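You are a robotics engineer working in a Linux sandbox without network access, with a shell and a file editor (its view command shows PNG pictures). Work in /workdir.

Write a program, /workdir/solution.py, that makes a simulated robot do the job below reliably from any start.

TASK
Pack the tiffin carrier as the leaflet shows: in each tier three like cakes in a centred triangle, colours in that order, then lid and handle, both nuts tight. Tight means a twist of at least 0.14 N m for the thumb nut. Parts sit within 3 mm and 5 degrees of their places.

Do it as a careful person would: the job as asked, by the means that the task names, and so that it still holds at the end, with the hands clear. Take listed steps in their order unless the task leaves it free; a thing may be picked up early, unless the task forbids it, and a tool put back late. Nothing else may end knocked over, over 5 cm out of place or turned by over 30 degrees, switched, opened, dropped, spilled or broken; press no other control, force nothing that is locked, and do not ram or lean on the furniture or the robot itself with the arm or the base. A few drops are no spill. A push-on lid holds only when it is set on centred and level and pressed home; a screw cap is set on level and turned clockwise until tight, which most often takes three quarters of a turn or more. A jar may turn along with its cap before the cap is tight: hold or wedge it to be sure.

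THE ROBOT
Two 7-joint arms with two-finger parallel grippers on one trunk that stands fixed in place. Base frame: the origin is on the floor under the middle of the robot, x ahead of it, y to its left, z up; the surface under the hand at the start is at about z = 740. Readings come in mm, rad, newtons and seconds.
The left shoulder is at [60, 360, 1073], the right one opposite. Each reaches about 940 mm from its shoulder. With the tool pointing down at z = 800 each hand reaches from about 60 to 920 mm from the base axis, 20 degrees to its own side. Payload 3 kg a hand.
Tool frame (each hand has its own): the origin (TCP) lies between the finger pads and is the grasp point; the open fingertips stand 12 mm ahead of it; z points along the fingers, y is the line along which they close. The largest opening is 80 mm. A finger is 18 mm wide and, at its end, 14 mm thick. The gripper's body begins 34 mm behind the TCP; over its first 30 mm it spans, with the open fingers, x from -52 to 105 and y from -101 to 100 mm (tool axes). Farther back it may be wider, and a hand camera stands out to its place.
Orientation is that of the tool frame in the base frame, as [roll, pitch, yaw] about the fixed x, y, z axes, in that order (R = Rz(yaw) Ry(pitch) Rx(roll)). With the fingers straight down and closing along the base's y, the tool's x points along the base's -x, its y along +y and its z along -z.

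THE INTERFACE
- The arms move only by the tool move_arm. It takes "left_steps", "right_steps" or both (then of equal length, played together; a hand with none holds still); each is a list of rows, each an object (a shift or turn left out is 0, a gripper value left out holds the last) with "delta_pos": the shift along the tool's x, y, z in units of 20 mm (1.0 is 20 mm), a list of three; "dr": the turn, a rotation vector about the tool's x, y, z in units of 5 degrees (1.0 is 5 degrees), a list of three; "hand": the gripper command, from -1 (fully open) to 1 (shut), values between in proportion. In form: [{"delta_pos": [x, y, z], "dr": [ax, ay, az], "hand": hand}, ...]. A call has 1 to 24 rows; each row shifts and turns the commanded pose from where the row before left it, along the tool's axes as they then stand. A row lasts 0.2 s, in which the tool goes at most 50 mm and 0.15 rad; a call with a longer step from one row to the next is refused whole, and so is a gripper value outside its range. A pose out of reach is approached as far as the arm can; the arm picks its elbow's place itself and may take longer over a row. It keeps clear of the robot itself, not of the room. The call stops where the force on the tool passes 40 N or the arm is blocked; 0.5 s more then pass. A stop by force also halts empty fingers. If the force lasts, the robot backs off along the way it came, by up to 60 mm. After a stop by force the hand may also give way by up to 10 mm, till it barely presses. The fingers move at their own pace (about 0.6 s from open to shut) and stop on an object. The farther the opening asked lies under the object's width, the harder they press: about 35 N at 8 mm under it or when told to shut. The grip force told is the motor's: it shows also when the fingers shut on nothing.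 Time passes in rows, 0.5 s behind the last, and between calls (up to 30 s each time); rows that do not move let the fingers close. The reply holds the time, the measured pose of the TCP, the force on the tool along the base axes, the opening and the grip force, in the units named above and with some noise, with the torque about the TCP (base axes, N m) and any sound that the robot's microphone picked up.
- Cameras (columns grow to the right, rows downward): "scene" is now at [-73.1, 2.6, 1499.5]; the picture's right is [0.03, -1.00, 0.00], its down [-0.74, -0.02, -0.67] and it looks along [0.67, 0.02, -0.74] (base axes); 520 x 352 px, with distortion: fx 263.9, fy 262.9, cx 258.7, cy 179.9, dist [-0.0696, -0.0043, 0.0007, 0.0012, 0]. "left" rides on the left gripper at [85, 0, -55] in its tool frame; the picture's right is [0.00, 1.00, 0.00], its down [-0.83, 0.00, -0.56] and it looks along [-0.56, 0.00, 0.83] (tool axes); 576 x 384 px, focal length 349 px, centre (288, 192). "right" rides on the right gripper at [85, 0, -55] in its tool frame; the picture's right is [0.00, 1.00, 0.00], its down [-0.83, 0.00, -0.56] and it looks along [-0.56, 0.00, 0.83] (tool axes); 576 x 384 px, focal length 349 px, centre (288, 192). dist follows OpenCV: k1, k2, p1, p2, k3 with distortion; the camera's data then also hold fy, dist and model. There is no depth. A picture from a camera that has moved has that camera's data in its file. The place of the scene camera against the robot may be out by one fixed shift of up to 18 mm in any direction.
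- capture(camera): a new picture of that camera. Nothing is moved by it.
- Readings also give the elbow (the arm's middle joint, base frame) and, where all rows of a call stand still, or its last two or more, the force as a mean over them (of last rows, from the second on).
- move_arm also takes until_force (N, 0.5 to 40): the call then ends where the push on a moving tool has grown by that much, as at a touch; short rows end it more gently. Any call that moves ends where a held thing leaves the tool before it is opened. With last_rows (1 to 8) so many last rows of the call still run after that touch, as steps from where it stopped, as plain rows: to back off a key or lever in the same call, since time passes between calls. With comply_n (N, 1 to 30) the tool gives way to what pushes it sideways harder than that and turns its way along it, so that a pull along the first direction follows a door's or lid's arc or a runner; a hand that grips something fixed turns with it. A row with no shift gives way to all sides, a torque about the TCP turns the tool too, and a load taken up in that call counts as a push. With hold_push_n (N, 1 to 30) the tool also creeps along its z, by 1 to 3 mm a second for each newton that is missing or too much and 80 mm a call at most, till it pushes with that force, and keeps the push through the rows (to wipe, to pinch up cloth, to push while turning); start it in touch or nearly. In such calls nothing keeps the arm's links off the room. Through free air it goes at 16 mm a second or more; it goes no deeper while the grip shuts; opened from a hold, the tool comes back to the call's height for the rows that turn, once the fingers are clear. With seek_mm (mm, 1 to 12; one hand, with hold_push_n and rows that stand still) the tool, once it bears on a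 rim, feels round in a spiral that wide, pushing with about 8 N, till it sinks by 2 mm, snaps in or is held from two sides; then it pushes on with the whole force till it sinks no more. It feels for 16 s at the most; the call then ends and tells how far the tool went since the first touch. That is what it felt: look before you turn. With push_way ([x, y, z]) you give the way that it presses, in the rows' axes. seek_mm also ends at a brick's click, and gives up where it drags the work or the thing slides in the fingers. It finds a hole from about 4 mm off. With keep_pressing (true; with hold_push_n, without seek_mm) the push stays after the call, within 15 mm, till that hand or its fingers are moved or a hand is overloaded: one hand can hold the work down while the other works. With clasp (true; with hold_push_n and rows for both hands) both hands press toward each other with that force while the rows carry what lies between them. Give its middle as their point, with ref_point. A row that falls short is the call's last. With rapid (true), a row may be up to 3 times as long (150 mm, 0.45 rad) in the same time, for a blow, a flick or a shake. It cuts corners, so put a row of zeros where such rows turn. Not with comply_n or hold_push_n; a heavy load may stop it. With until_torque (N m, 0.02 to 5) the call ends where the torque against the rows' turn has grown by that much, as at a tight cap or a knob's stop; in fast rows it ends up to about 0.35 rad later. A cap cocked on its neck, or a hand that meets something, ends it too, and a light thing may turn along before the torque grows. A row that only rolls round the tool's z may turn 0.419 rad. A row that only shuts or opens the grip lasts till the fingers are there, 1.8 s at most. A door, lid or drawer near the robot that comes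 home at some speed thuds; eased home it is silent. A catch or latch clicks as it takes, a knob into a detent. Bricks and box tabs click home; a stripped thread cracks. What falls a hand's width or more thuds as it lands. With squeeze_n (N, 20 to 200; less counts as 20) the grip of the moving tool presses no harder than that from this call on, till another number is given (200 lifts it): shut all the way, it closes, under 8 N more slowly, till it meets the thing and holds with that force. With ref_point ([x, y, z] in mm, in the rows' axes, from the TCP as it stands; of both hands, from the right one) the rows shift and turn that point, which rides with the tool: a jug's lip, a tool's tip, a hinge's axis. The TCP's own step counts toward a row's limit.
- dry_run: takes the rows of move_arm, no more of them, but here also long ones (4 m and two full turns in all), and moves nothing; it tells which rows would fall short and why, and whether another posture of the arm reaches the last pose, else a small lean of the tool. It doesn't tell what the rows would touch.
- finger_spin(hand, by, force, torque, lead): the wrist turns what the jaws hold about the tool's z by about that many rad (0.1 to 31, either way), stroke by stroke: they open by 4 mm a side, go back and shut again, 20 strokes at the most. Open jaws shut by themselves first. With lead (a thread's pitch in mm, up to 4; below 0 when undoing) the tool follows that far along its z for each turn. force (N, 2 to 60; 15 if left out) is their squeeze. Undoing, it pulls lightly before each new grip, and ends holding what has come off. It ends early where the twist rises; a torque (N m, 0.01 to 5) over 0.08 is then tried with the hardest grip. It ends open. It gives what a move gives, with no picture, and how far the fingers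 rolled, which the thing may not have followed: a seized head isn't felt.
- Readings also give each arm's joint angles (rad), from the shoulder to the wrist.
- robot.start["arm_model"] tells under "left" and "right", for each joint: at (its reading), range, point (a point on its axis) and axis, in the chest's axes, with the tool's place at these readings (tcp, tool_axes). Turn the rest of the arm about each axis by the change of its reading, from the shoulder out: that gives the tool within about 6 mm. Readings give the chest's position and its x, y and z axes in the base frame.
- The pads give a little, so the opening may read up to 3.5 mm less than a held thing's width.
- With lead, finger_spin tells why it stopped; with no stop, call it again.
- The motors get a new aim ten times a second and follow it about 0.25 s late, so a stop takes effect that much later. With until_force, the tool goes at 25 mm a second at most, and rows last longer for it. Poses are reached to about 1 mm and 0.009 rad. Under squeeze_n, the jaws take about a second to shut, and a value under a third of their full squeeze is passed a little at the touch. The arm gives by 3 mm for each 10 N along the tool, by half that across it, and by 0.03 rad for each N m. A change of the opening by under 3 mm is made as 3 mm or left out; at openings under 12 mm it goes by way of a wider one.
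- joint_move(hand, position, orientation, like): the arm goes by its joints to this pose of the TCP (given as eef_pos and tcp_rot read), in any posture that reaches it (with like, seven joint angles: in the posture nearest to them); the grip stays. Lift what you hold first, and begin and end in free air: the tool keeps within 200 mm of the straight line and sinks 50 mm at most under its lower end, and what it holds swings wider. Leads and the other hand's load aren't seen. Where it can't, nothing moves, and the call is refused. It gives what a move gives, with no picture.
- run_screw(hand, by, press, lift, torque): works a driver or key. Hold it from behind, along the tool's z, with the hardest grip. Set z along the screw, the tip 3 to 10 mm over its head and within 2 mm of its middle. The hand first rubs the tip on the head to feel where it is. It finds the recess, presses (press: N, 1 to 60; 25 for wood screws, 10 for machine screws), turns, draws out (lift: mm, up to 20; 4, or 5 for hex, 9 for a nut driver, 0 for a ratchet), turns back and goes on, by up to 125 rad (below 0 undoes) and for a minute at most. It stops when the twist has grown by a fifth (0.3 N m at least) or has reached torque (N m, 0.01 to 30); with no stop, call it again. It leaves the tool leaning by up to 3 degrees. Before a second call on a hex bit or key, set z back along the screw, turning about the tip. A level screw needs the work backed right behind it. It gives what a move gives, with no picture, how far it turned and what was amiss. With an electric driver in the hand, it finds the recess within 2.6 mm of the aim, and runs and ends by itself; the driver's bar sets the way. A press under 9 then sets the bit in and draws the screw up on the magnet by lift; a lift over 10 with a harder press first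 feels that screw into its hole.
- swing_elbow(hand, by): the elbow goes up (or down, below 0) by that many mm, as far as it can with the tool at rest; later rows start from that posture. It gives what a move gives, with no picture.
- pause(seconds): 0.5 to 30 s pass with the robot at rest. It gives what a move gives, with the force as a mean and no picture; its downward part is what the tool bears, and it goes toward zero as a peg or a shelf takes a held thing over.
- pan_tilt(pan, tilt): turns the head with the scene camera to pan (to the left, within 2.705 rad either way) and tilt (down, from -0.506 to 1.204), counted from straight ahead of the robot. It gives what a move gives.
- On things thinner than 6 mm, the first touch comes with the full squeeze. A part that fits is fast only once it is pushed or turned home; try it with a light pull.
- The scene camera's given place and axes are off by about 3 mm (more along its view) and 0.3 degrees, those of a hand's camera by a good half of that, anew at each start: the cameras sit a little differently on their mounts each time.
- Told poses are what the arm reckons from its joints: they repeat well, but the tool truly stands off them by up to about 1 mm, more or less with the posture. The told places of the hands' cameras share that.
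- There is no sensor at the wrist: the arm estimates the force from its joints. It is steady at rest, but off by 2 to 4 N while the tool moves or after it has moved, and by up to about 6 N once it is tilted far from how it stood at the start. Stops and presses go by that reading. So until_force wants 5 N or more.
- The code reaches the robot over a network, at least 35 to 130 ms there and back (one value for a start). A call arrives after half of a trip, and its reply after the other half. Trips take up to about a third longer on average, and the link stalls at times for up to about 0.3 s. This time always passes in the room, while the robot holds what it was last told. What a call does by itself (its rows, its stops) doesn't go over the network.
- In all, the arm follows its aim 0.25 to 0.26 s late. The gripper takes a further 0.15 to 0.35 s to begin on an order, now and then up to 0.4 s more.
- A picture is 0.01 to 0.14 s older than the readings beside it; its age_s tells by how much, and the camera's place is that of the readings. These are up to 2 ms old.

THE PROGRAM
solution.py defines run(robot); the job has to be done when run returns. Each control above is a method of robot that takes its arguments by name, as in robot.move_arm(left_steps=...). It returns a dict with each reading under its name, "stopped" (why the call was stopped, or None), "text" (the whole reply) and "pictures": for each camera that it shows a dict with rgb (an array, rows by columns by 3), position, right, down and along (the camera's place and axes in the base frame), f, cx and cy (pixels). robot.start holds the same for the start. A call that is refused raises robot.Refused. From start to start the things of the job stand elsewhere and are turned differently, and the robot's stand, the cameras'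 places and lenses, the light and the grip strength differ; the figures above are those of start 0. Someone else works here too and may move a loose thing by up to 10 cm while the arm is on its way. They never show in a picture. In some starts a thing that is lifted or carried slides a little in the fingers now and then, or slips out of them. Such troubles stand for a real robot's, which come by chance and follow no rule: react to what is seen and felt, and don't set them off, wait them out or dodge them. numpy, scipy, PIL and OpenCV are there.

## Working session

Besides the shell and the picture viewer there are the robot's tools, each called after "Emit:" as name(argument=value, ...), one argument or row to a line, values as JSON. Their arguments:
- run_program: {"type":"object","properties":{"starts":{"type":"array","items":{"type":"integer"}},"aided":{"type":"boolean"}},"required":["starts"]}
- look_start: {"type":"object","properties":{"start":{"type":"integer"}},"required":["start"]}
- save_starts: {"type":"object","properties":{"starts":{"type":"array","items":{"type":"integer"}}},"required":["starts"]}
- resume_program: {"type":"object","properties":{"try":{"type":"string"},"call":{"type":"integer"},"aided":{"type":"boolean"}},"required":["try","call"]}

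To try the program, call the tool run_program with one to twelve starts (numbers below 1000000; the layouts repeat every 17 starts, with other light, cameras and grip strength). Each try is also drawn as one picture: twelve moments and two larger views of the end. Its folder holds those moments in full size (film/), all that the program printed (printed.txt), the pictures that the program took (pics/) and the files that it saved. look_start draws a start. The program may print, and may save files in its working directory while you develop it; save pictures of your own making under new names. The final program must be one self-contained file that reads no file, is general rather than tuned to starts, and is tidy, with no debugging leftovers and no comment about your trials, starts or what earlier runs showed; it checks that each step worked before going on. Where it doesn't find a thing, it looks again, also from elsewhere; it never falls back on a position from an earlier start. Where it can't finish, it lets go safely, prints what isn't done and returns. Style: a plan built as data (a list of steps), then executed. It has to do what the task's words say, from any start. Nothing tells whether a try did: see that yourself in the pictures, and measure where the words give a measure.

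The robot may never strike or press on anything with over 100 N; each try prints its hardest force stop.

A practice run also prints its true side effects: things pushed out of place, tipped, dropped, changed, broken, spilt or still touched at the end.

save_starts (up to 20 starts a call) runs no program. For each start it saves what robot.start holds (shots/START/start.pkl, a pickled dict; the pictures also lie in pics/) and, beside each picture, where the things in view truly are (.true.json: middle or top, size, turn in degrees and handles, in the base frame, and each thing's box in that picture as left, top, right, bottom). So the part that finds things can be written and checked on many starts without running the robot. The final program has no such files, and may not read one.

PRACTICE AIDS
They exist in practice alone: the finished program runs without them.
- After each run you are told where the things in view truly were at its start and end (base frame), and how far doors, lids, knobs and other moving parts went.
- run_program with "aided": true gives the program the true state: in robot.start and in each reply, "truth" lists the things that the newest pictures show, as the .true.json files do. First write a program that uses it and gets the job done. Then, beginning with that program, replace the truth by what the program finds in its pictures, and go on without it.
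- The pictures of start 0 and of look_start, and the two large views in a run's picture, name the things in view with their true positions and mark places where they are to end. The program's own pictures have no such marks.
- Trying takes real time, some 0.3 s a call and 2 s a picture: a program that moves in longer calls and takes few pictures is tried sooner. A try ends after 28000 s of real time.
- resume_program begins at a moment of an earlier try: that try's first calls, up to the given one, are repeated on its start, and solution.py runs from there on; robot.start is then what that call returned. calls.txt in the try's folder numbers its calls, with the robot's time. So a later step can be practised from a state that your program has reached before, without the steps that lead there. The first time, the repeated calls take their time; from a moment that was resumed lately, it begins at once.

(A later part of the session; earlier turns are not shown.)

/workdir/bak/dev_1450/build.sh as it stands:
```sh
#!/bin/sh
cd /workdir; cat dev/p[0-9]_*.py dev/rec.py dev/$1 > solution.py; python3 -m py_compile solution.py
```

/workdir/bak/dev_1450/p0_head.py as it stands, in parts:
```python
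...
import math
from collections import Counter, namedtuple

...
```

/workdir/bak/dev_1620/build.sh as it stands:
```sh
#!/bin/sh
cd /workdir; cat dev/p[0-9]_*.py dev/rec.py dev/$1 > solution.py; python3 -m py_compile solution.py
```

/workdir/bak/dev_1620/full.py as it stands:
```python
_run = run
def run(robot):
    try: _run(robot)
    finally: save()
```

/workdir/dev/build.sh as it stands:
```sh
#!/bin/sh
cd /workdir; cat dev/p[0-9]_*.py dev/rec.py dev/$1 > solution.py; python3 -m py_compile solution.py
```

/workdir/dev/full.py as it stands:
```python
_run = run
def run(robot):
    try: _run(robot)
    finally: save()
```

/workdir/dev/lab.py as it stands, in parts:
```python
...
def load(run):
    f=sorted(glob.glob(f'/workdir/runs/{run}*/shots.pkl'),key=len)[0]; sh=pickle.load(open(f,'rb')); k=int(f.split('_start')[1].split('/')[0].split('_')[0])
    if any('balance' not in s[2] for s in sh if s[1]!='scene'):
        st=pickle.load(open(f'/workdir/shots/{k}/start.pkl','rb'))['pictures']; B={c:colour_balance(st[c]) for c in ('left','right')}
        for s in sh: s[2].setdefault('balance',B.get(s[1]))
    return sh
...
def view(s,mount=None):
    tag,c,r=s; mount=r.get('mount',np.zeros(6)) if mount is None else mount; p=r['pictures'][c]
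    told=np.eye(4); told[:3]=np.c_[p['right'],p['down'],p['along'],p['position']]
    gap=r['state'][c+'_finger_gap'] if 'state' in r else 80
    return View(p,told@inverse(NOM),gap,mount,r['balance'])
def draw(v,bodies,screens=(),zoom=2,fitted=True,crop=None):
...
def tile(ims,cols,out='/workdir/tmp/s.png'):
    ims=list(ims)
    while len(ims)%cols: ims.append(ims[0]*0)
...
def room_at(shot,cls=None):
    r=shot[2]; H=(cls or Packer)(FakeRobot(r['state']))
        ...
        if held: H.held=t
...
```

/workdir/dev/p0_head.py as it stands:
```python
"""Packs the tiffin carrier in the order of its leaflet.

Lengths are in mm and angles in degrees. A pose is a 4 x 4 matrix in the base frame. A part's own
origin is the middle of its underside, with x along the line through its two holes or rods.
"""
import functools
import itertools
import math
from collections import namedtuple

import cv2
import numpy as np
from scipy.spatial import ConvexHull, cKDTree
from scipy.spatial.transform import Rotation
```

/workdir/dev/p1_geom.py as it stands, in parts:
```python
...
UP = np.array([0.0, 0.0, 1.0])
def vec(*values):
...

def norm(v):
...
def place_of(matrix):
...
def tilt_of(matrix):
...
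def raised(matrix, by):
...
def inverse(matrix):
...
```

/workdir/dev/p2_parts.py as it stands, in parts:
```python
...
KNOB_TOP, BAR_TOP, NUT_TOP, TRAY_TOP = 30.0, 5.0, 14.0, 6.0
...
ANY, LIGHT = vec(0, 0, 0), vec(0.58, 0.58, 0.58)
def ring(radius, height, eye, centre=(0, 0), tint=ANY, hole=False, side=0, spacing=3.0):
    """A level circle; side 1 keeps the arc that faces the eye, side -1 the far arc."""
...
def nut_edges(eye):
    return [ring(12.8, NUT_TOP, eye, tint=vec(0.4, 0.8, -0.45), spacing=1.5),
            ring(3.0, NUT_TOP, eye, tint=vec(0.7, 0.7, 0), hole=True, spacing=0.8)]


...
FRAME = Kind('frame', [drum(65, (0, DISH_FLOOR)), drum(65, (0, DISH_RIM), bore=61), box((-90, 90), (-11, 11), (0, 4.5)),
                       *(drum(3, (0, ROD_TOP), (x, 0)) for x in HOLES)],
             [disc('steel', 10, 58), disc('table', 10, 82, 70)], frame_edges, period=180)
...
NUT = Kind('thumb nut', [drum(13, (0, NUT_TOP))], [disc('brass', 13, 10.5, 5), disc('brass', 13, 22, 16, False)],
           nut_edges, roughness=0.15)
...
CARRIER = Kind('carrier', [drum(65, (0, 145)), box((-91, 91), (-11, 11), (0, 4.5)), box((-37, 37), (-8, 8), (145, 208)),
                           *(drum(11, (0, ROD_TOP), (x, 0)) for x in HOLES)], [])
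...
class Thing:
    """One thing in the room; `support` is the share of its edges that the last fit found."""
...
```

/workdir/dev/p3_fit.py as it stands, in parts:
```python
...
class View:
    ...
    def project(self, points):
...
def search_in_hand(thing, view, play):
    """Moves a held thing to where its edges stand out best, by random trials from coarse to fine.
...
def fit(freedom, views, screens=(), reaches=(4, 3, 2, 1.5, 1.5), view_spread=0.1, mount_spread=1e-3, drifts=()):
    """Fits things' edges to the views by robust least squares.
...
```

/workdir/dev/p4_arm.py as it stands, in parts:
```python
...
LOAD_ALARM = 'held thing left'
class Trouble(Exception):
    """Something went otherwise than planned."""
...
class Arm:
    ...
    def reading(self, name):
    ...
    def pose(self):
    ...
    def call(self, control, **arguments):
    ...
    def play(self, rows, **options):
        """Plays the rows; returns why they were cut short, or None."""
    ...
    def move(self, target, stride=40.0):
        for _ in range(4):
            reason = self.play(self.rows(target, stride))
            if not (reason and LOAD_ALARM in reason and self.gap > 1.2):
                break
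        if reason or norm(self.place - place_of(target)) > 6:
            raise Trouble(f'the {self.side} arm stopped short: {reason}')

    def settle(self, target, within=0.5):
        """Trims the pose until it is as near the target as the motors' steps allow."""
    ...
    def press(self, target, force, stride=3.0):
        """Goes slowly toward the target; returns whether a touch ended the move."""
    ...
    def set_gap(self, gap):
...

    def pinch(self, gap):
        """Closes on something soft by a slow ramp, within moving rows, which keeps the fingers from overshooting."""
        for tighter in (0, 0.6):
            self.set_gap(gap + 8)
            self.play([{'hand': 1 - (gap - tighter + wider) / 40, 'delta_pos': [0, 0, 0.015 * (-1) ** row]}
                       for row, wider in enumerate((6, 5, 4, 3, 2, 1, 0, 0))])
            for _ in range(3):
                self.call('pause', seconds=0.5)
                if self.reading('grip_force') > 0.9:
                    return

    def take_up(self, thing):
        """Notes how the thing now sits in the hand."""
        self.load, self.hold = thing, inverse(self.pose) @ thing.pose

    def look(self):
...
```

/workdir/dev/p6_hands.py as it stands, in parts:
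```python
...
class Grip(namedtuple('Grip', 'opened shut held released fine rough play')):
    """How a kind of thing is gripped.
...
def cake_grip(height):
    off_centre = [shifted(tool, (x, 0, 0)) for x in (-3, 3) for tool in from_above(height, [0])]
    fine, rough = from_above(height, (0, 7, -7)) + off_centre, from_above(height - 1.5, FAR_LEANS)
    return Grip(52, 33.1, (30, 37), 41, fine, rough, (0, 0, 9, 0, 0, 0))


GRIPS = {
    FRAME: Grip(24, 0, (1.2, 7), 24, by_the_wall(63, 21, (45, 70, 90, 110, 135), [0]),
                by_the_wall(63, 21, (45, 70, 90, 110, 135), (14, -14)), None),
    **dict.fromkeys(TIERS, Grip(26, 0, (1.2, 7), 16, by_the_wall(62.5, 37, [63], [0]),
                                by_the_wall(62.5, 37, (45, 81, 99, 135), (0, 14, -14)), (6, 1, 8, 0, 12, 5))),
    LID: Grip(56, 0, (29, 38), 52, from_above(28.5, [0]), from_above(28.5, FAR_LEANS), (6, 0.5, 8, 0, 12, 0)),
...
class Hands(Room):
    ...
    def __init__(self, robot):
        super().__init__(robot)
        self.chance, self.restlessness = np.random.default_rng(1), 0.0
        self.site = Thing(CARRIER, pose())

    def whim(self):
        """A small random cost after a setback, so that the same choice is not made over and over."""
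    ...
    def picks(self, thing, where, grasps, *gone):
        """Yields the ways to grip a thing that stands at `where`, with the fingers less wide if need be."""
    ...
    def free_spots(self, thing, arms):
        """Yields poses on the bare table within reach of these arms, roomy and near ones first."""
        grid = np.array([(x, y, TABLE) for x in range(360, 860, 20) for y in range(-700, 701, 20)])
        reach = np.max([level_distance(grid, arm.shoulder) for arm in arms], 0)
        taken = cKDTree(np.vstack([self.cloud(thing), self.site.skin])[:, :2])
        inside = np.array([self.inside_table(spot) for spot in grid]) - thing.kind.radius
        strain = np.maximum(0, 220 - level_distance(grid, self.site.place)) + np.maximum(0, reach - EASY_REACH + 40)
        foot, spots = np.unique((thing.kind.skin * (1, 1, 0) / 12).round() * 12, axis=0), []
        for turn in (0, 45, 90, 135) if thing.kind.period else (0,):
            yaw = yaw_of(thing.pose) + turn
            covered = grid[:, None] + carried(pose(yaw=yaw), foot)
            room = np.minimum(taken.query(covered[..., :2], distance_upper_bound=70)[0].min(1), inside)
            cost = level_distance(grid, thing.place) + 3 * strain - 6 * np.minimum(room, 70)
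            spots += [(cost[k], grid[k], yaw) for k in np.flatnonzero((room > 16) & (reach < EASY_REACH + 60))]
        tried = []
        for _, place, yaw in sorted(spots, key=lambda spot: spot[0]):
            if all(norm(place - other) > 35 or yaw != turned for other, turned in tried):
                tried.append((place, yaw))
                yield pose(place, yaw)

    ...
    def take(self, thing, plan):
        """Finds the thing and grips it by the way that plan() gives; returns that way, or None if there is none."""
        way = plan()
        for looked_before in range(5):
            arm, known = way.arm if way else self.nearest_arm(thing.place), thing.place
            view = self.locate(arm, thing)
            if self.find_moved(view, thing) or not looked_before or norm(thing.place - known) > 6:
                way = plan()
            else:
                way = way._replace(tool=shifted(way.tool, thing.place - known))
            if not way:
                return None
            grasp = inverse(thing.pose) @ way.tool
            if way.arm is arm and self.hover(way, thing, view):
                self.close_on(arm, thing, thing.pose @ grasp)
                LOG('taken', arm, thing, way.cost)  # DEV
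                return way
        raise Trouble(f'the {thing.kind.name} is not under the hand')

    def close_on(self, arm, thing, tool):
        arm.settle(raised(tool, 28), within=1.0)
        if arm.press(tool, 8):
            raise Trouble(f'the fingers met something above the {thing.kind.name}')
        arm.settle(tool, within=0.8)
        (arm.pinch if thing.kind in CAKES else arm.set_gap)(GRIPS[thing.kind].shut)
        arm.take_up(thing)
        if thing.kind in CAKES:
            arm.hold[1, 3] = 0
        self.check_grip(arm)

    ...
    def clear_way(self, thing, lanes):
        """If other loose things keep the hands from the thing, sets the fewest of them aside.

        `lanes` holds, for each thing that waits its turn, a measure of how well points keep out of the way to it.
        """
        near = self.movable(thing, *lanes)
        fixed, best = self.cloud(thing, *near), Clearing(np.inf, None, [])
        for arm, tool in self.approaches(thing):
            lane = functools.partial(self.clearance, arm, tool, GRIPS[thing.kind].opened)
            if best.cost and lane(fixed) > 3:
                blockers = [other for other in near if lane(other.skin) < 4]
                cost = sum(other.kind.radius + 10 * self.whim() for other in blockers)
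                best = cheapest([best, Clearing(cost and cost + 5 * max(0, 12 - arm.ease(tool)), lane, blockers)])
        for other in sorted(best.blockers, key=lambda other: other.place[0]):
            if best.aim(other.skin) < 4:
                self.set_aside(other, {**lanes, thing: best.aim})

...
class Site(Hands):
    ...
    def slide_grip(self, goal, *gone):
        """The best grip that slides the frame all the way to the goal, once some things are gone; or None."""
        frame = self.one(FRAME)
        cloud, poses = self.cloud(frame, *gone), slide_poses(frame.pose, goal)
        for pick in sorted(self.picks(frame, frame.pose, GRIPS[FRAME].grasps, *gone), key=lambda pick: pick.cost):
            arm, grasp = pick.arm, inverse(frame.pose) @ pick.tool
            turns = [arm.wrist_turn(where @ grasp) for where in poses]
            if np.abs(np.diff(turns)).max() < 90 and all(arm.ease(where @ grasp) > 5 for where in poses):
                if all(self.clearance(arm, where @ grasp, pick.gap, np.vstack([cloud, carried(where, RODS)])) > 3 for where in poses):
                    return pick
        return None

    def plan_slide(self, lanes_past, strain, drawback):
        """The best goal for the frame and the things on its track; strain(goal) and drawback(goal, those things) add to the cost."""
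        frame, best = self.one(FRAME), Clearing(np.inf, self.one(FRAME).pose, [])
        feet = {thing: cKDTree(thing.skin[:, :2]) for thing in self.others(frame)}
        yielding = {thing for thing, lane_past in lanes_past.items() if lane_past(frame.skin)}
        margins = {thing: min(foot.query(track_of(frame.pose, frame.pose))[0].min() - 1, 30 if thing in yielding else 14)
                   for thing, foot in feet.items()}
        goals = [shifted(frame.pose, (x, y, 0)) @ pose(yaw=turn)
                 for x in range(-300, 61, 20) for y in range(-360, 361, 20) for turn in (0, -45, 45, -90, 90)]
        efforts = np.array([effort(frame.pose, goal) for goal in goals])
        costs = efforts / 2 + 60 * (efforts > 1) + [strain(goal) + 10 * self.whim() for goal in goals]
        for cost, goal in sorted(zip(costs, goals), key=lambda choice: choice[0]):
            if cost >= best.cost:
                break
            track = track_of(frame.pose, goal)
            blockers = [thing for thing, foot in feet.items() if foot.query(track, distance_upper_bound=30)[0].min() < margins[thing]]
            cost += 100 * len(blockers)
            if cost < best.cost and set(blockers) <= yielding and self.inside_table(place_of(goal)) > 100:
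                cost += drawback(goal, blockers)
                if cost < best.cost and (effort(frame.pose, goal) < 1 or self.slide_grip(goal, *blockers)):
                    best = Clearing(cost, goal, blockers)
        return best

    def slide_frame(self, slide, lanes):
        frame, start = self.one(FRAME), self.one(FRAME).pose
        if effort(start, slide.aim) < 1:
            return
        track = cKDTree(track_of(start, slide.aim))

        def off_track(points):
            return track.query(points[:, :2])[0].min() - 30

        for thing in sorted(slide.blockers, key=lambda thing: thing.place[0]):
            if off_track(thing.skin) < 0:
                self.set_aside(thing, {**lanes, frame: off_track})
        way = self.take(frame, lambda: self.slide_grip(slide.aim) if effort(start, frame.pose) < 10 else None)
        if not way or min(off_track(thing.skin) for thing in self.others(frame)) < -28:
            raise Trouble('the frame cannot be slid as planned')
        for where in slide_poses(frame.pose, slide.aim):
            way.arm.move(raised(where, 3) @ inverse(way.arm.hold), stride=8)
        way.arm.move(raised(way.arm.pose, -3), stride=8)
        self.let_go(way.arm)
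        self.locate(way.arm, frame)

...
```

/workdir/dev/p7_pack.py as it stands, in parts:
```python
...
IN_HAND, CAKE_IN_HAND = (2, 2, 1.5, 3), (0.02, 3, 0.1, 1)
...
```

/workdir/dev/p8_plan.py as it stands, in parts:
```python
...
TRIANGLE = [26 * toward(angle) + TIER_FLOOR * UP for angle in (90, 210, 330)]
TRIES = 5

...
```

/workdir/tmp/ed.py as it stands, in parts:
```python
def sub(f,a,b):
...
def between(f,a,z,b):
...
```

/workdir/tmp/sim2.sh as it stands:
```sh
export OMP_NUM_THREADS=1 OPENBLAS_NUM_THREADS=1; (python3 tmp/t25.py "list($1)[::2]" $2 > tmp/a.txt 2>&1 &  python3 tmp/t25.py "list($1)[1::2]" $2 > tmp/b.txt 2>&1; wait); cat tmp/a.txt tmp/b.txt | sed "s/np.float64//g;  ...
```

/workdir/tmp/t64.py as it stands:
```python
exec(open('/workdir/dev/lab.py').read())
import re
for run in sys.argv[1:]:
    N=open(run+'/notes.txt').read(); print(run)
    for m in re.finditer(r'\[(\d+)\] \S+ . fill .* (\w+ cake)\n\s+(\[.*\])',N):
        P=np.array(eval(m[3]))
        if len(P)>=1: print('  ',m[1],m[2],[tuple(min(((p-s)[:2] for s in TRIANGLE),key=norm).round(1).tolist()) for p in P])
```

```bash
cd /workdir; cat runs/052_start21/printed.txt; grep -n "" runs/052_start21/notes.txt | sed -n '/handle \[.*$/,$p' | tail -100 | cut -c1-210
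```

```text
first thumb nut: the thumb nut cannot be made out in the hand
first thumb nut: the thumb nut cannot be made out in the hand
second thumb nut: the thumb nut cannot be made out in the hand
second thumb nut: the thumb nut cannot be made out in the hand
second thumb nut: the thumb nut cannot be made out in the hand
second thumb nut: the thumb nut cannot be made out in the hand
The carrier is packed.
495:        thumb nut [722.27 180.9  740.51] yaw 0.0 in hand [ 0.28  0.23 65.69] tilt 0.0 sup 1.00/76
496:[217] 1862s l taken gap 25.4 grip 36.4 Fz -1.4 thumb nut [722.09 181.26 740.  ] yaw 0.0 in hand [-0.17 -0.01 16.4 ] tilt 0.0 sup 1.00/228
497:        18.35
498:[218] 1870s l sight gap 25.4 grip 35.8 Fz -1.3 thumb nut [556.52 -80.23 938.4 ] yaw -49.4 in hand [-0.17 -0.01 16.4 ] tilt 0.3 sup 1.00/228
499:        thumb nut [557.23 -79.7  940.14] yaw -49.4 in hand [ 0.36  0.71 14.67] tilt 1.2 sup 0.75/50
500:        thumb nut [557.1  -85.22 937.88] yaw -49.0 in hand [-5.15  0.54 16.91] tilt 9.1 sup 0.59/40
501:[218] 1870s l carrier gap 25.4 grip 35.8 Fz -1.3 frame [555.48  -1.79 740.55] yaw -89.5  tilt 0.1 sup 0.95/36
502:        handle [555.9   -0.95 904.3 ] yaw -89.6 in hand [79.05 -0.11 50.66] tilt 0.9 sup 0.77/97
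503:[218] 1872s l aligned gap 25.4 grip 35.9 Fz 1.0 [ 0.16 -0.24 -0.01  0.17  0.04 -0.21]
504:[219] 1874s l sight gap 25.2 grip 36.0 Fz -0.4 thumb nut [556.23 -80.9  917.15] yaw -49.3 in hand [ 0.36  0.71 14.67] tilt 0.2 sup 1.00/228
505:        thumb nut [556.17 -80.96 916.81] yaw -49.3 in hand [ 0.29  0.64 15.01] tilt 0.6 sup 0.58/39
506:        thumb nut [556.12 -84.86 914.66] yaw -49.3 in hand [-3.64  0.53 17.1 ] tilt 3.8 sup 0.55/36
507:TROUBLE 1874.0 the thumb nut cannot be made out in the hand
508:[231] 1932s l carrier gap 79.9 grip 0.1 Fz -1.3 frame [553.96  -2.22 740.54] yaw -90.4  tilt 0.2 sup 0.80/96
509:        handle [553.85  -1.11 903.88] yaw -89.4  tilt 1.1 sup 0.97/437
510:[231] 1932s l staging gap 79.9 grip 0.1 Fz -1.3 thumb nut [721.1  140.42 739.88] yaw 0.0  tilt 0.0 sup 1.00/228
511:[234] 1952s l under gap 43.9 grip 0.0 Fz -0.2 thumb nut [722.42 140.35 740.13] yaw 0.0 in hand [14.71 -0.62 65.87] tilt 0.0 sup 1.00/228
512:        thumb nut [721.72 139.63 740.38] yaw 0.0 in hand [14.08 -1.44 65.77] tilt 0.0 sup 1.00/76
513:[234] 1959s l taken gap 25.7 grip 35.8 Fz -1.2 thumb nut [721.92 140.18 740.  ] yaw 0.0 in hand [ 2.38  0.04 16.81] tilt 0.0 sup 1.00/228
514:        8.35
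515:[236] 1977s l carrier gap 79.9 grip 0.1 Fz -1.2 frame [555.46  -0.91 740.51] yaw -89.3  tilt 0.1 sup 0.95/105
516:        handle [555.56   0.12 904.27] yaw -89.4  tilt 1.0 sup 0.96/446
517:[238] 1988s l under gap 43.9 grip 0.0 Fz -0.4 thumb nut [721.73 180.18 740.06] yaw -0.0 in hand [-0.28  0.55 65.44] tilt 0.0 sup 1.00/228
518:        thumb nut [721.51 179.24 740.43] yaw 0.0 in hand [-0.99 -0.11 65.07] tilt 0.0 sup 1.00/76
519:[238] 1993s l taken gap 25.7 grip 36.3 Fz 1.2 thumb nut [721.46 179.84 740.  ] yaw 0.0 in hand [-0.17 -0.   15.9 ] tilt 0.0 sup 1.00/228
520:        20.14
521:[239] 2002s l sight gap 25.7 grip 36.3 Fz -0.3 thumb nut [555.88 -79.7  937.9 ] yaw -29.1 in hand [-0.17 -0.   15.9 ] tilt 0.1 sup 1.00/228
522:        thumb nut [556.75 -79.3  939.18] yaw -29.1 in hand [ 0.22  0.87 14.62] tilt 0.9 sup 0.72/48
523:        thumb nut [556.77 -84.84 936.94] yaw -28.8 in hand [-5.32  0.8  16.87] tilt 8.3 sup 0.57/39
524:[239] 2002s l carrier gap 25.7 grip 36.3 Fz -0.3 frame [555.31  -1.43 740.5 ] yaw -89.3  tilt 0.2 sup 0.97/37
525:        handle [555.59  -0.18 904.19] yaw -89.5 in hand [79.41  1.3  49.44] tilt 1.0 sup 0.89/85
526:[239] 2003s l aligned gap 25.7 grip 35.5 Fz 0.3 [-0.09 -0.35 -1.    0.2   0.02  0.18]
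527:[240] 2005s l sight gap 25.7 grip 35.9 Fz 0.2 thumb nut [556.52 -80.3  919.  ] yaw -29.5 in hand [ 0.22  0.87 14.62] tilt 0.3 sup 1.00/228
528:        thumb nut [556.71 -80.42 919.34] yaw -29.5 in hand [ 0.1   1.06 14.27] tilt 0.3 sup 0.58/39
529:        thumb nut [556.57 -84.31 916.99] yaw -29.5 in hand [-3.82  0.85 16.57] tilt 1.7 sup 0.61/41
530:TROUBLE 2005.0 the thumb nut cannot be made out in the hand
531:[252] 2068s l carrier gap 79.9 grip 0.0 Fz 0.8 frame [555.62   0.01 740.52] yaw -89.4  tilt 0.1 sup 0.67/72
532:        handle [554.02  -1.15 903.82] yaw -89.3  tilt 1.3 sup 0.93/429
533:[254] 2080s l carrier gap 79.9 grip 0.0 Fz -0.3 frame [555.52  -0.17 740.54] yaw -89.2  tilt 0.1 sup 0.78/90
534:        handle [555.67   0.26 904.56] yaw -89.4  tilt 1.2 sup 0.95/439
535:[256] 2091s l under gap 43.9 grip 0.1 Fz -1.3 thumb nut [722.43 181.25 740.04] yaw -0.0 in hand [ 0.42  0.24 65.36] tilt 0.0 sup 1.00/228
536:        thumb nut [721.9  180.31 740.43] yaw 0.0 in hand [-0.41 -0.44 64.98] tilt 0.0 sup 1.00/76
537:[256] 2098s l taken gap 25.7 grip 35.8 Fz -0.3 thumb nut [722.06 180.96 740.  ] yaw 0.0 in hand [-0.53  0.4  15.9 ] tilt 0.0 sup 1.00/228
538:        18.24
539:[257] 2106s l sight gap 25.7 grip 35.8 Fz 0.1 thumb nut [556.1  -78.75 938.4 ] yaw -9.1 in hand [-0.53  0.4  15.9 ] tilt 0.1 sup 1.00/228
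540:        thumb nut [556.43 -78.65 940.05] yaw -9.1 in hand [-0.43  0.74 14.25] tilt 0.3 sup 0.90/62
541:        thumb nut [556.28 -84.46 936.74] yaw -9.1 in hand [-6.25  0.5  17.53] tilt 3.9 sup 0.83/57
542:[257] 2106s l carrier gap 25.7 grip 35.8 Fz 0.1 frame [555.11  -1.7  740.59] yaw -89.2  tilt 0.2 sup 1.00/38
543:        handle [555.63  -0.28 904.4 ] yaw -89.6 in hand [77.77  1.15 50.29] tilt 1.2 sup 0.93/89
544:[257] 2111s l aligned gap 25.7 grip 35.8 Fz -3.1 [-0.34  0.68 -0.55  0.32 -0.31  0.21]
545:[258] 2113s l sight gap 25.7 grip 35.7 Fz -0.4 thumb nut [556.05 -80.96 917.04] yaw -9.0 in hand [-0.43  0.74 14.25] tilt 0.2 sup 1.00/228
546:        thumb nut [556.28 -80.76 916.75] yaw -9.0 in hand [-0.23  0.97 14.55] tilt 0.3 sup 0.85/58
547:        thumb nut [556.24 -88.45 912.38] yaw -9.0 in hand [-7.98  0.8  18.83] tilt 5.1 sup 0.75/52
548:[258] 2113s l engaged gap 25.7 grip 35.7 Fz -0.4 True
549:        thumb nut [556.28 -80.76 916.75] yaw -9.0 in hand [-0.23  0.97 14.55] tilt 0.3 sup 1.00/228
550:[258] 2113s l seated gap 25.7 grip 35.7 Fz -0.4 [ 78.7    0.43 176.32]
551:[260] 2124s l nut gap 43.7 grip 0.1 Fz -0.8 thumb nut [556.33 -80.83 916.46] yaw -89.2 in hand [-0.17  0.1  60.34] tilt 0.4 sup 0.97/147
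552:        handle [556.01  -0.04 904.33] yaw -89.5 in hand [42.99 68.4  72.44] tilt 0.8 sup 0.95/211
553:[260] 2137s l stroke gap 40.0 grip 0.1 Fz -1.0 1.99
554:        None
555:[260] 2149s l stroke gap 40.7 grip 0.0 Fz -1.2 1.99
556:        None
557:[260] 2162s l stroke gap 40.9 grip 0.0 Fz -0.1 1.99
558:        None
559:[260] 2174s l stroke gap 41.0 grip 0.0 Fz 0.4 1.99
560:        None
561:[260] 2187s l stroke gap 40.9 grip 0.0 Fz 0.1 1.99
562:        None
563:[260] 2200s l stroke gap 40.3 grip 0.0 Fz 0.0 1.99
564:        None
565:[260] 2212s l stroke gap 39.1 grip 0.0 Fz 0.7 1.99
566:        None
567:[260] 2224s l stroke gap 40.7 grip 0.0 Fz -1.3 1.99
568:        None
569:[260] 2236s l stroke gap 41.0 grip 0.0 Fz -2.2 1.99
570:        None
571:[260] 2248s l stroke gap 41.0 grip 0.1 Fz -1.5 1.99
572:        None
573:[260] 2261s l stroke gap 40.7 grip 0.0 Fz 0.5 1.99
574:        None
575:[260] 2274s l stroke gap 40.1 grip 0.1 Fz -0.6 1.99
576:        None
577:[260] 2287s l stroke gap 40.0 grip 0.0 Fz -2.4 1.99
578:        None
579:[260] 2299s l stroke gap 40.7 grip 0.0 Fz -1.9 1.99
580:        None
581:[260] 2312s l stroke gap 41.0 grip 0.0 Fz -0.4 1.99
582:        None
583:[260] 2324s l stroke gap 41.0 grip 0.0 Fz -0.6 1.99
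584:        None
585:[260] 2336s l stroke gap 40.9 grip 0.0 Fz -0.3 1.99
586:        None
587:[260] 2349s l stroke gap 40.1 grip 0.0 Fz -0.2 1.99
588:        None
589:[260] 2369s l stroke gap 39.1 grip 0.2 Fz 1.2 1.41
590:        the twist at the wrist rose to the torque asked for
591:[260] 2385s l stroke gap 39.1 grip 0.0 Fz 1.2 0.04
592:        the twist at the wrist rose to the torque asked for
593:[262] 2395s l nut gap 39.1 grip 0.1 Fz -2.3 thumb nut [557.07 -79.83 910.52] yaw -89.2 in hand [ 0.38  1.83 60.68] tilt 0.6 sup 0.95/144
594:        handle [556.81   0.82 904.51] yaw -89.5 in hand [43.83 69.79 66.45] tilt 0.8 sup 0.92/189
```

```bash
cd /workdir; cat > tmp/t67.py <<'E'
exec(open('/workdir/dev/lab.py').read())
sh=load('052_start21'); ims=[]; ims2=[]
for i in (218,219,239,240,257,258):
    H=room_at(sh[i]); v=view(sh[i]); t=Thing(NUT,H.held.pose); fit({t:IN_HAND},[v])
    ims.append(draw(v,[t],zoom=5,crop=300)); 
    im=np.clip(v.rgb[...,::-1],0,255).astype(np.uint8); u=v.project(t.place+14*UP).astype(int); ims2.append(cv2.resize(im[u[1]-50:u[1]+50,u[0]-50:u[0]+50][::-1,::-1],(300,300)))
tile(ims[:3]+ims2[:3]+ims[3:]+ims2[3:],3)
E
python3 tmp/t67.py
```

```text
(no output)
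```

View /workdir/tmp/s.png

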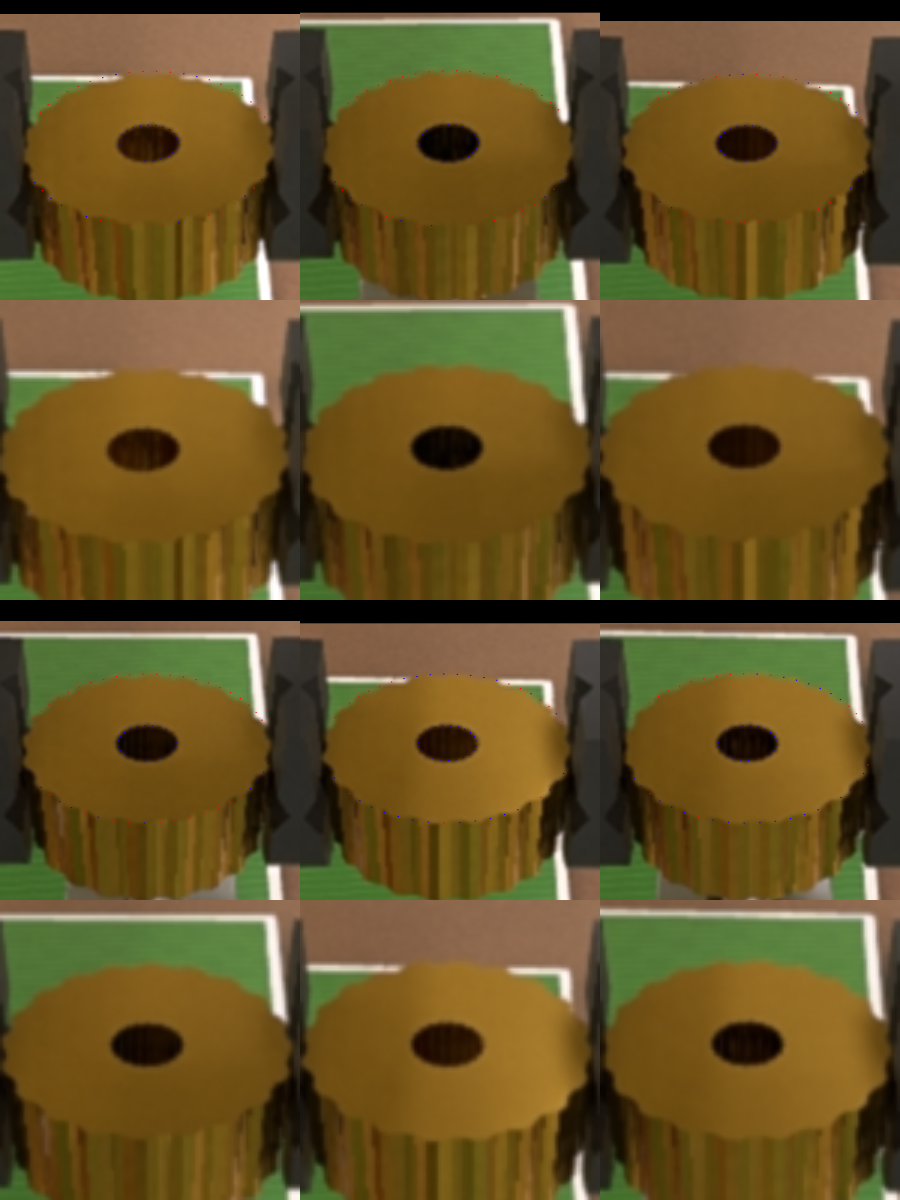

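```bash
cd /workdir; cat > tmp/t68.py <<'E'
exec(open('/workdir/dev/lab.py').read())
T=vec(0.4, 0.8, -0.45)
hole=lambda eye:ring(3.0, NUT_TOP, eye, tint=vec(0.7, 0.7, 0), hole=True, spacing=0.8)
V={'now':nut_edges,
   'farANY':lambda eye:[ring(12.8,NUT_TOP,eye,side=-1,spacing=1.5),ring(12.8,NUT_TOP,eye,tint=T,side=1,spacing=1.5),hole(eye)],
   'allANY':lambda eye:[ring(12.8,NUT_TOP,eye,spacing=1.5),hole(eye)],
   'farANY+foot':lambda eye:[ring(12.8,NUT_TOP,eye,side=-1,spacing=1.5),ring(12.8,0,eye,side=1,spacing=1.5),hole(eye)],
   'faronly':lambda eye:[ring(12.8,NUT_TOP,eye,side=-1,spacing=1),hole(eye)]}
for run in sorted(glob.glob('runs/04[45]_*')+glob.glob('runs/052_*')):
    sh=load(run[5:]); n=0
    for i,s in enumerate(sh):
        held=[t for t in s[2]['things'] if t[3]]
        if held and held[0][0]=='thumb nut':
            n+=1
            if n>4 and '052_start21' not in run or n%2 and n>4: continue
            v=view(s); out=[]
            for name,e in V.items():
                NUT.edges=e; k=Thing(NUT,held[0][1]); sl=Thing(NUT,held[0][1]); search_in_hand(sl,v,GRIPS[NUT].play)
                for t in (k,sl): fit({t:IN_HAND},[v])
                h=lambda t:place_of(inverse(v.tool)@t.pose)
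                out.append('%.2f/%d(%.1f %.1f) %d%s'%(k.support,k.seen,h(k)[0],h(k)[2],sl.seen,'*' if norm(h(k)-h(sl))>1.5 else ' '))
            print(run[5:],i,' | '.join(out),flush=True)
E
python3 tmp/t68.py
```

```text
044_start19 123 0.76/51(1.0 16.1) 52* | 0.91/61(0.8 16.2) 60* | 0.96/64(0.8 16.2) 63* | 0.69/47(2.0 15.5) 60* | 0.98/56(0.7 16.3) 57*
044_start19 124 0.82/54(0.8 16.3) 51* | 0.94/62(0.8 16.4) 61* | 0.97/64(0.8 16.4) 63* | 0.79/54(0.7 16.4) 57* | 0.98/54(0.5 16.6) 55*
044_start19 135 0.78/51(0.6 16.6) 51* | 0.91/60(0.2 16.9) 58* | 0.98/65(0.3 16.9) 62* | 0.75/50(-0.9 17.5) 52* | 0.98/55(0.4 16.8) 55*
044_start19 136 0.75/49(0.6 16.6) 46* | 0.89/58(0.3 16.8) 56* | 0.98/64(0.3 16.8) 64* | 0.80/53(1.2 16.3) 53* | 1.00/54(0.3 16.8) 54*
044_start22 116 0.94/63(1.4 14.0) 61* | 0.94/63(1.4 14.0) 63* | 0.97/65(1.4 14.0) 64* | 0.76/50(1.8 13.8) 52* | 0.96/54(0.8 14.4) 54*
044_start22 117 0.87/58(1.6 14.0) 51* | 0.96/64(1.5 14.1) 63* | 1.00/67(1.5 14.1) 61* | 0.85/57(0.4 14.7) 55* | 0.98/55(0.8 14.5) 55*
044_start22 128 0.67/43(0.3 14.7) 41* | 0.97/62(-0.1 15.1) 61* | 1.00/64(-0.2 15.1) 63* | 0.81/52(0.1 15.0) 57* | 1.00/53(-0.6 15.4) 53*
044_start22 145 0.68/47(1.4 13.9) 37* | 0.99/68(0.7 14.5) 68* | 1.00/69(0.7 14.5) 69* | 0.88/61(1.3 14.2) 54* | 1.00/57(0.1 14.8) 54*
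044_start29 121 0.66/43(0.2 15.1) 36  | 0.98/64(-0.2 15.5) 64* | 1.00/65(-0.2 15.5) 64* | 0.71/47(-0.4 15.6) 55* | 1.00/55(-0.5 15.7) 53*
044_start29 122 0.66/43(0.0 15.2) 24* | 0.94/61(-0.4 15.6) 60* | 0.98/64(-0.4 15.6) 64* | 0.88/58(-1.7 16.4) 54* | 1.00/54(-0.7 15.8) 54*
044_start29 147 0.75/47(-0.0 13.8) 47* | 0.86/54(-0.2 13.9) 54* | 0.98/62(-0.2 13.9) 60* | 0.79/50(0.0 13.8) 53* | 1.00/53(-0.1 13.8) 53*
044_start29 148 0.70/44(0.3 13.5) 42* | 0.87/55(0.1 13.8) 52* | 0.95/60(0.1 13.8) 57* | 0.79/50(0.6 13.5) 59* | 1.00/53(0.3 13.7) 53*
045_start41 135 0.92/60(-2.5 12.9) 60* | 0.92/60(-2.5 12.9) 60* | 0.97/63(-2.5 12.9) 61* | 0.81/52(-3.2 13.3) 54* | 0.98/53(-2.4 12.9) 53*
045_start41 136 0.88/56(-2.0 12.9) 55* | 0.98/63(-2.4 13.2) 61* | 0.98/63(-2.5 13.3) 62* | 0.86/55(-2.4 13.2) 61* | 1.00/53(-2.8 13.5) 53*
045_start41 145 0.82/56(0.1 13.2) 53* | 0.90/61(-0.3 13.5) 59* | 0.96/65(-0.3 13.5) 63* | 0.68/46(-0.5 13.6) 52* | 0.98/55(-0.5 13.6) 56*
045_start41 146 0.76/52(0.2 13.1) 49* | 0.91/62(-0.2 13.5) 60* | 0.99/66(-0.3 13.6) 66* | 0.84/57(1.6 12.5) 52* | 0.98/55(-0.5 13.7) 56*
052_start21 132 0.55/35(0.0 15.4) 33* | 0.86/55(-0.1 15.6) 53* | 0.91/58(-0.2 15.6) 59* | 0.68/44(-0.2 15.6) 49* | 1.00/55(-0.6 15.8) 54*
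052_start21 149 0.57/38(0.5 14.9) 34* | 0.90/60(0.3 15.1) 59* | 0.94/63(0.3 15.1) 62* | 0.66/45(-0.1 15.3) 52* | 1.00/56(0.0 15.2) 56*
052_start21 166 0.86/54(0.1 15.1) 53* | 0.89/56(0.0 15.2) 54* | 0.95/60(0.0 15.2) 58* | 0.68/43(0.0 15.2) 50* | 0.98/52(0.1 15.1) 52*
052_start21 167 0.73/45(0.3 15.0) 41* | 0.89/55(0.2 15.0) 51* | 1.00/62(0.2 15.0) 58* | 0.86/54(-1.1 15.8) 57* | 1.00/53(0.3 15.0) 53*
052_start21 180 0.56/37(0.5 14.1) 37* | 0.86/57(0.2 14.5) 52* | 0.91/60(0.2 14.5) 60* | 0.79/54(-1.1 15.3) 58* | 0.98/55(-0.1 14.7) 54*
052_start21 201 0.54/34(0.2 13.1) 22* | 0.86/54(-0.2 13.5) 56* | 0.92/58(-0.2 13.5) 60* | 0.83/52(1.6 12.5) 59* | 0.98/52(-0.2 13.5) 52*
052_start21 219 0.56/36(0.3 14.6) 36* | 0.86/56(0.1 14.8) 54* | 0.89/58(0.1 14.8) 56* | 0.78/51(-0.8 15.3) 61* | 1.00/54(0.1 14.8) 53*
052_start21 240 0.57/38(-0.2 14.3) 39* | 0.88/59(-0.4 14.6) 61* | 0.96/64(-0.4 14.6) 64* | 0.76/51(-0.5 14.6) 57* | 0.98/55(-0.2 14.5) 51*
052_start21 258 0.82/55(-0.5 14.2) 52* | 0.99/66(-1.0 14.6) 65* | 1.00/67(-1.0 14.6) 66* | 0.82/56(-4.0 16.3) 60* | 0.98/54(-0.8 14.5) 53*
052_start26 183 0.75/47(-0.9 14.3) 45* | 0.90/56(-1.0 14.4) 56* | 0.97/60(-0.9 14.4) 58* | 0.71/44(-0.6 14.1) 53* | 0.98/52(-0.7 14.2) 51*
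052_start26 184 0.78/49(-0.7 14.2) 49* | 0.92/57(-0.8 14.3) 56* | 0.95/59(-0.7 14.3) 60* | 0.86/54(0.2 13.7) 52* | 1.00/53(-0.5 14.1) 53*
052_start26 196 0.64/43(0.8 14.3) 43* | 0.85/56(0.3 14.6) 55* | 0.97/64(0.4 14.6) 64* | 0.78/53(-0.3 15.0) 52* | 1.00/56(-0.1 14.9) 55*
052_start26 197 0.70/47(1.0 14.3) 39* | 0.84/56(0.8 14.5) 54* | 0.94/63(0.9 14.4) 61* | 0.75/49(1.2 14.2) 55* | 0.98/55(0.6 14.6) 55*
052_start46 183 0.68/43(-0.5 14.0) 39* | 0.98/62(-1.1 14.5) 63* | 1.00/65(-0.7 14.3) 62* | 0.73/46(-1.7 14.9) 54* | 1.00/53(-1.5 14.8) 54*
052_start46 184 0.77/50(-0.3 13.9) 29* | 1.00/64(-0.8 14.3) 60* | 1.00/64(-0.9 14.3) 61* | 0.88/57(-1.7 14.8) 59* | 1.00/54(-1.1 14.5) 54*
052_start46 196 0.89/56(-0.1 13.1) 54* | 0.90/57(-0.4 13.2) 57* | 0.92/59(-0.3 13.2) 59* | 0.73/46(-0.6 13.4) 57* | 1.00/53(-0.4 13.3) 53*
052_start46 197 0.75/48(0.5 12.6) 46* | 0.90/57(-0.0 13.0) 57* | 0.91/58(0.1 13.0) 57* | 0.83/53(-1.0 13.6) 62* | 1.00/53(-0.1 13.1) 53*
```

```bash
cd /workdir; cat > tmp/e.py <<'E'
exec(open('/workdir/tmp/ed.py').read())
sub('p2_parts.py',"""    return [ring(12.8, NUT_TOP, eye, tint=vec(0.4, 0.8, -0.45), spacing=1.5),
""","""    return [ring(12.8, NUT_TOP, eye, tint=ANY if norm(eye) < 130 else vec(0.4, 0.8, -0.45), spacing=1.5),
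""")
sub('p4_arm.py',"if not (reason and LOAD_ALARM in reason and self.gap > 1.2):","if not (reason and LOAD_ALARM in reason and (self.gap > 1.2 or not self.load)):")
between('p4_arm.py','    def pinch(','    def take_up(','''    def pinch(self, gap):
        """Closes on something soft until it is held lightly and steadily, a little tighter at each try."""
        for opening in (gap, gap - 1, gap - 2):
            if self.gap < opening + 6:
                self.set_gap(opening + 10)
            self.play([{'hand': 1 - opening / 40}, {}])
            felt = []
            for _ in range(4):
                self.call('pause', seconds=0.6)
                felt.append((self.gap, self.reading('grip_force')))
                gaps, forces = np.transpose(felt[-2:])
                if len(felt) > 1 and np.ptp(gaps) < 0.2 and gaps[1] < opening + 0.8 and 0.7 < forces.mean() < 4:
                    return

''')
sub('p6_hands.py',"return Grip(52, 33.1, (30, 37), 41,","return Grip(52, 34, (29, 37), 41,")
sub('p6_hands.py',"""        arm.settle(tool, within=0.8)
        (arm.pinch""","""        arm.settle(tool, within=0.8)
        if thing.kind is FRAME:
            # Its rim is so low that the inner finger has to rest on the floor of the dish.
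            arm.press(raised(tool, -6), 6, stride=1.5)
        (arm.pinch""")
sub('p6_hands.py',"""            way.arm.move(raised(where, 3) @ inverse(way.arm.hold), stride=8)
        way.arm.move(raised(way.arm.pose, -3), stride=8)
""","""            way.arm.move(raised(where, 0.5) @ inverse(way.arm.hold), stride=8)
""")
sub('p6_hands.py',"""        for pick in sorted(self.picks(frame, frame.pose, GRIPS[FRAME].grasps, *gone), key=lambda pick: pick.cost):
""","""        picks = self.picks(frame, frame.pose, GRIPS[FRAME].grasps, *gone)
        for pick in sorted(picks, key=lambda pick: pick.cost + tilt_of(pick.tool)):
""")
sub('p6_hands.py',"for spot in grid]) - thing.kind.radius","for spot in grid]) - min(thing.kind.radius, 65)")
sub('p6_hands.py',"        self.site = Thing(CARRIER, pose())\n","        self.site, self.refusals = Thing(CARRIER, pose()), Counter()\n")
sub('p0_head.py',"import namedtuple","import Counter, namedtuple")
sub('p6_hands.py',"""        if not way:
            raise Trouble(f'there is no way""","""        if not way:
            self.refusals[thing.kind] += 1
            raise Trouble(f'there is no way""")
sub('p6_hands.py',"cost += 100 * len(blockers)","cost += sum(100 + 300 * self.refusals[thing.kind] for thing in blockers)")
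sub('p6_hands.py',"cost = sum(other.kind.radius + 10 * self.whim() for other in blockers)","cost = sum(other.kind.radius + 100 * self.refusals[other.kind] + 10 * self.whim() for other in blockers)")
sub('p8_plan.py',"TRIES = 5","TRIES = 8")
E
python3 tmp/e.py; python3 tmp/t64.py runs/052_start{21,26,46}; grep -c "moved?" runs/052_*/notes.txt; grep -A1 "moved?" runs/052_*/notes.txt | cut -c1-200 | head -30
```

```text
runs/052_start21
   40 red cake [(-0.4, 0.8)]
   46 red cake [(-0.8, 0.9), (-1.0, 0.3)]
   55 red cake [(-0.7, 1.0), (-1.1, 0.4), (-0.7, -0.3)]
   69 green cake [(-0.3, -1.0)]
   75 green cake [(-0.5, -1.0), (0.0, -1.1)]
   84 green cake [(-0.4, -1.1), (-0.5, -0.1), (-1.0, 1.1)]
   98 yellow cake [(-0.4, -0.6)]
   104 yellow cake [(-0.6, -0.6), (0.6, -0.1)]
   113 yellow cake [(-0.7, -0.5), (0.6, 0.0), (-0.0, -0.4)]
runs/052_start26
   76 red cake [(-0.2, -0.6)]
   83 red cake [(-0.3, -0.6), (0.0, -0.3)]
   89 red cake [(-0.0, -0.6), (0.0, -0.1), (-0.3, -0.5)]
   103 green cake [(0.4, -1.1)]
   111 green cake [(0.5, -1.2), (0.8, -0.4)]
   129 green cake [(0.4, -1.0), (0.7, -0.4)]
   135 green cake [(0.3, -1.2), (0.6, -0.4), (-0.9, -0.2)]
   149 yellow cake [(-0.3, 0.5)]
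   155 yellow cake [(-0.3, 0.5), (0.8, 0.2)]
   161 yellow cake [(-0.4, 0.5), (0.8, 0.1), (0.2, 0.0)]
runs/052_start46
   39 red cake [(0.3, 0.7)]
   49 red cake [(0.0, 0.6), (0.6, -0.3)]
   70 red cake [(0.1, 0.6), (0.6, -0.3)]
   88 red cake [(0.0, 0.6), (0.5, -0.3)]
   94 red cake [(0.2, 0.3), (0.6, -0.6), (0.3, 0.3)]
   108 green cake [(0.6, -0.2)]
   126 green cake [(0.6, -0.3)]
   132 green cake [(0.6, -0.1), (0.5, -0.5)]
   138 green cake [(0.6, -0.2), (0.6, -0.5), (0.4, 1.0)]
   152 yellow cake [(1.0, 0.1)]
   158 yellow cake [(1.0, 0.1), (0.1, 0.1)]
   164 yellow cake [(1.1, 0.1), (0.1, 0.2), (0.5, 0.3)]
runs/052_start20/notes.txt:0
runs/052_start21/notes.txt:0
runs/052_start26/notes.txt:0
runs/052_start46/notes.txt:0
```

```bash
cd /workdir; sh tmp/sim2.sh "[3,8]"; sh dev/build.sh full.py
```

```text
3 ok 1245s cpu 122s  green_tier[809 325]>[720 400] SLIDE[800 190]+0 green_cake[871 22]>[719 279] SLIDE[820 30]+0 thumb_nut[896 168]>[819 240] handle[614 94]>[619 579] SLIDE[660 70]+45 red_cake[540 -92]>[760 379] pink_tier[849 -155]>[819 -119]
8 ok 962s cpu 57s  red_cake[796 64]>[740 199] yellow_cake[652 -165]>[720 199]
```

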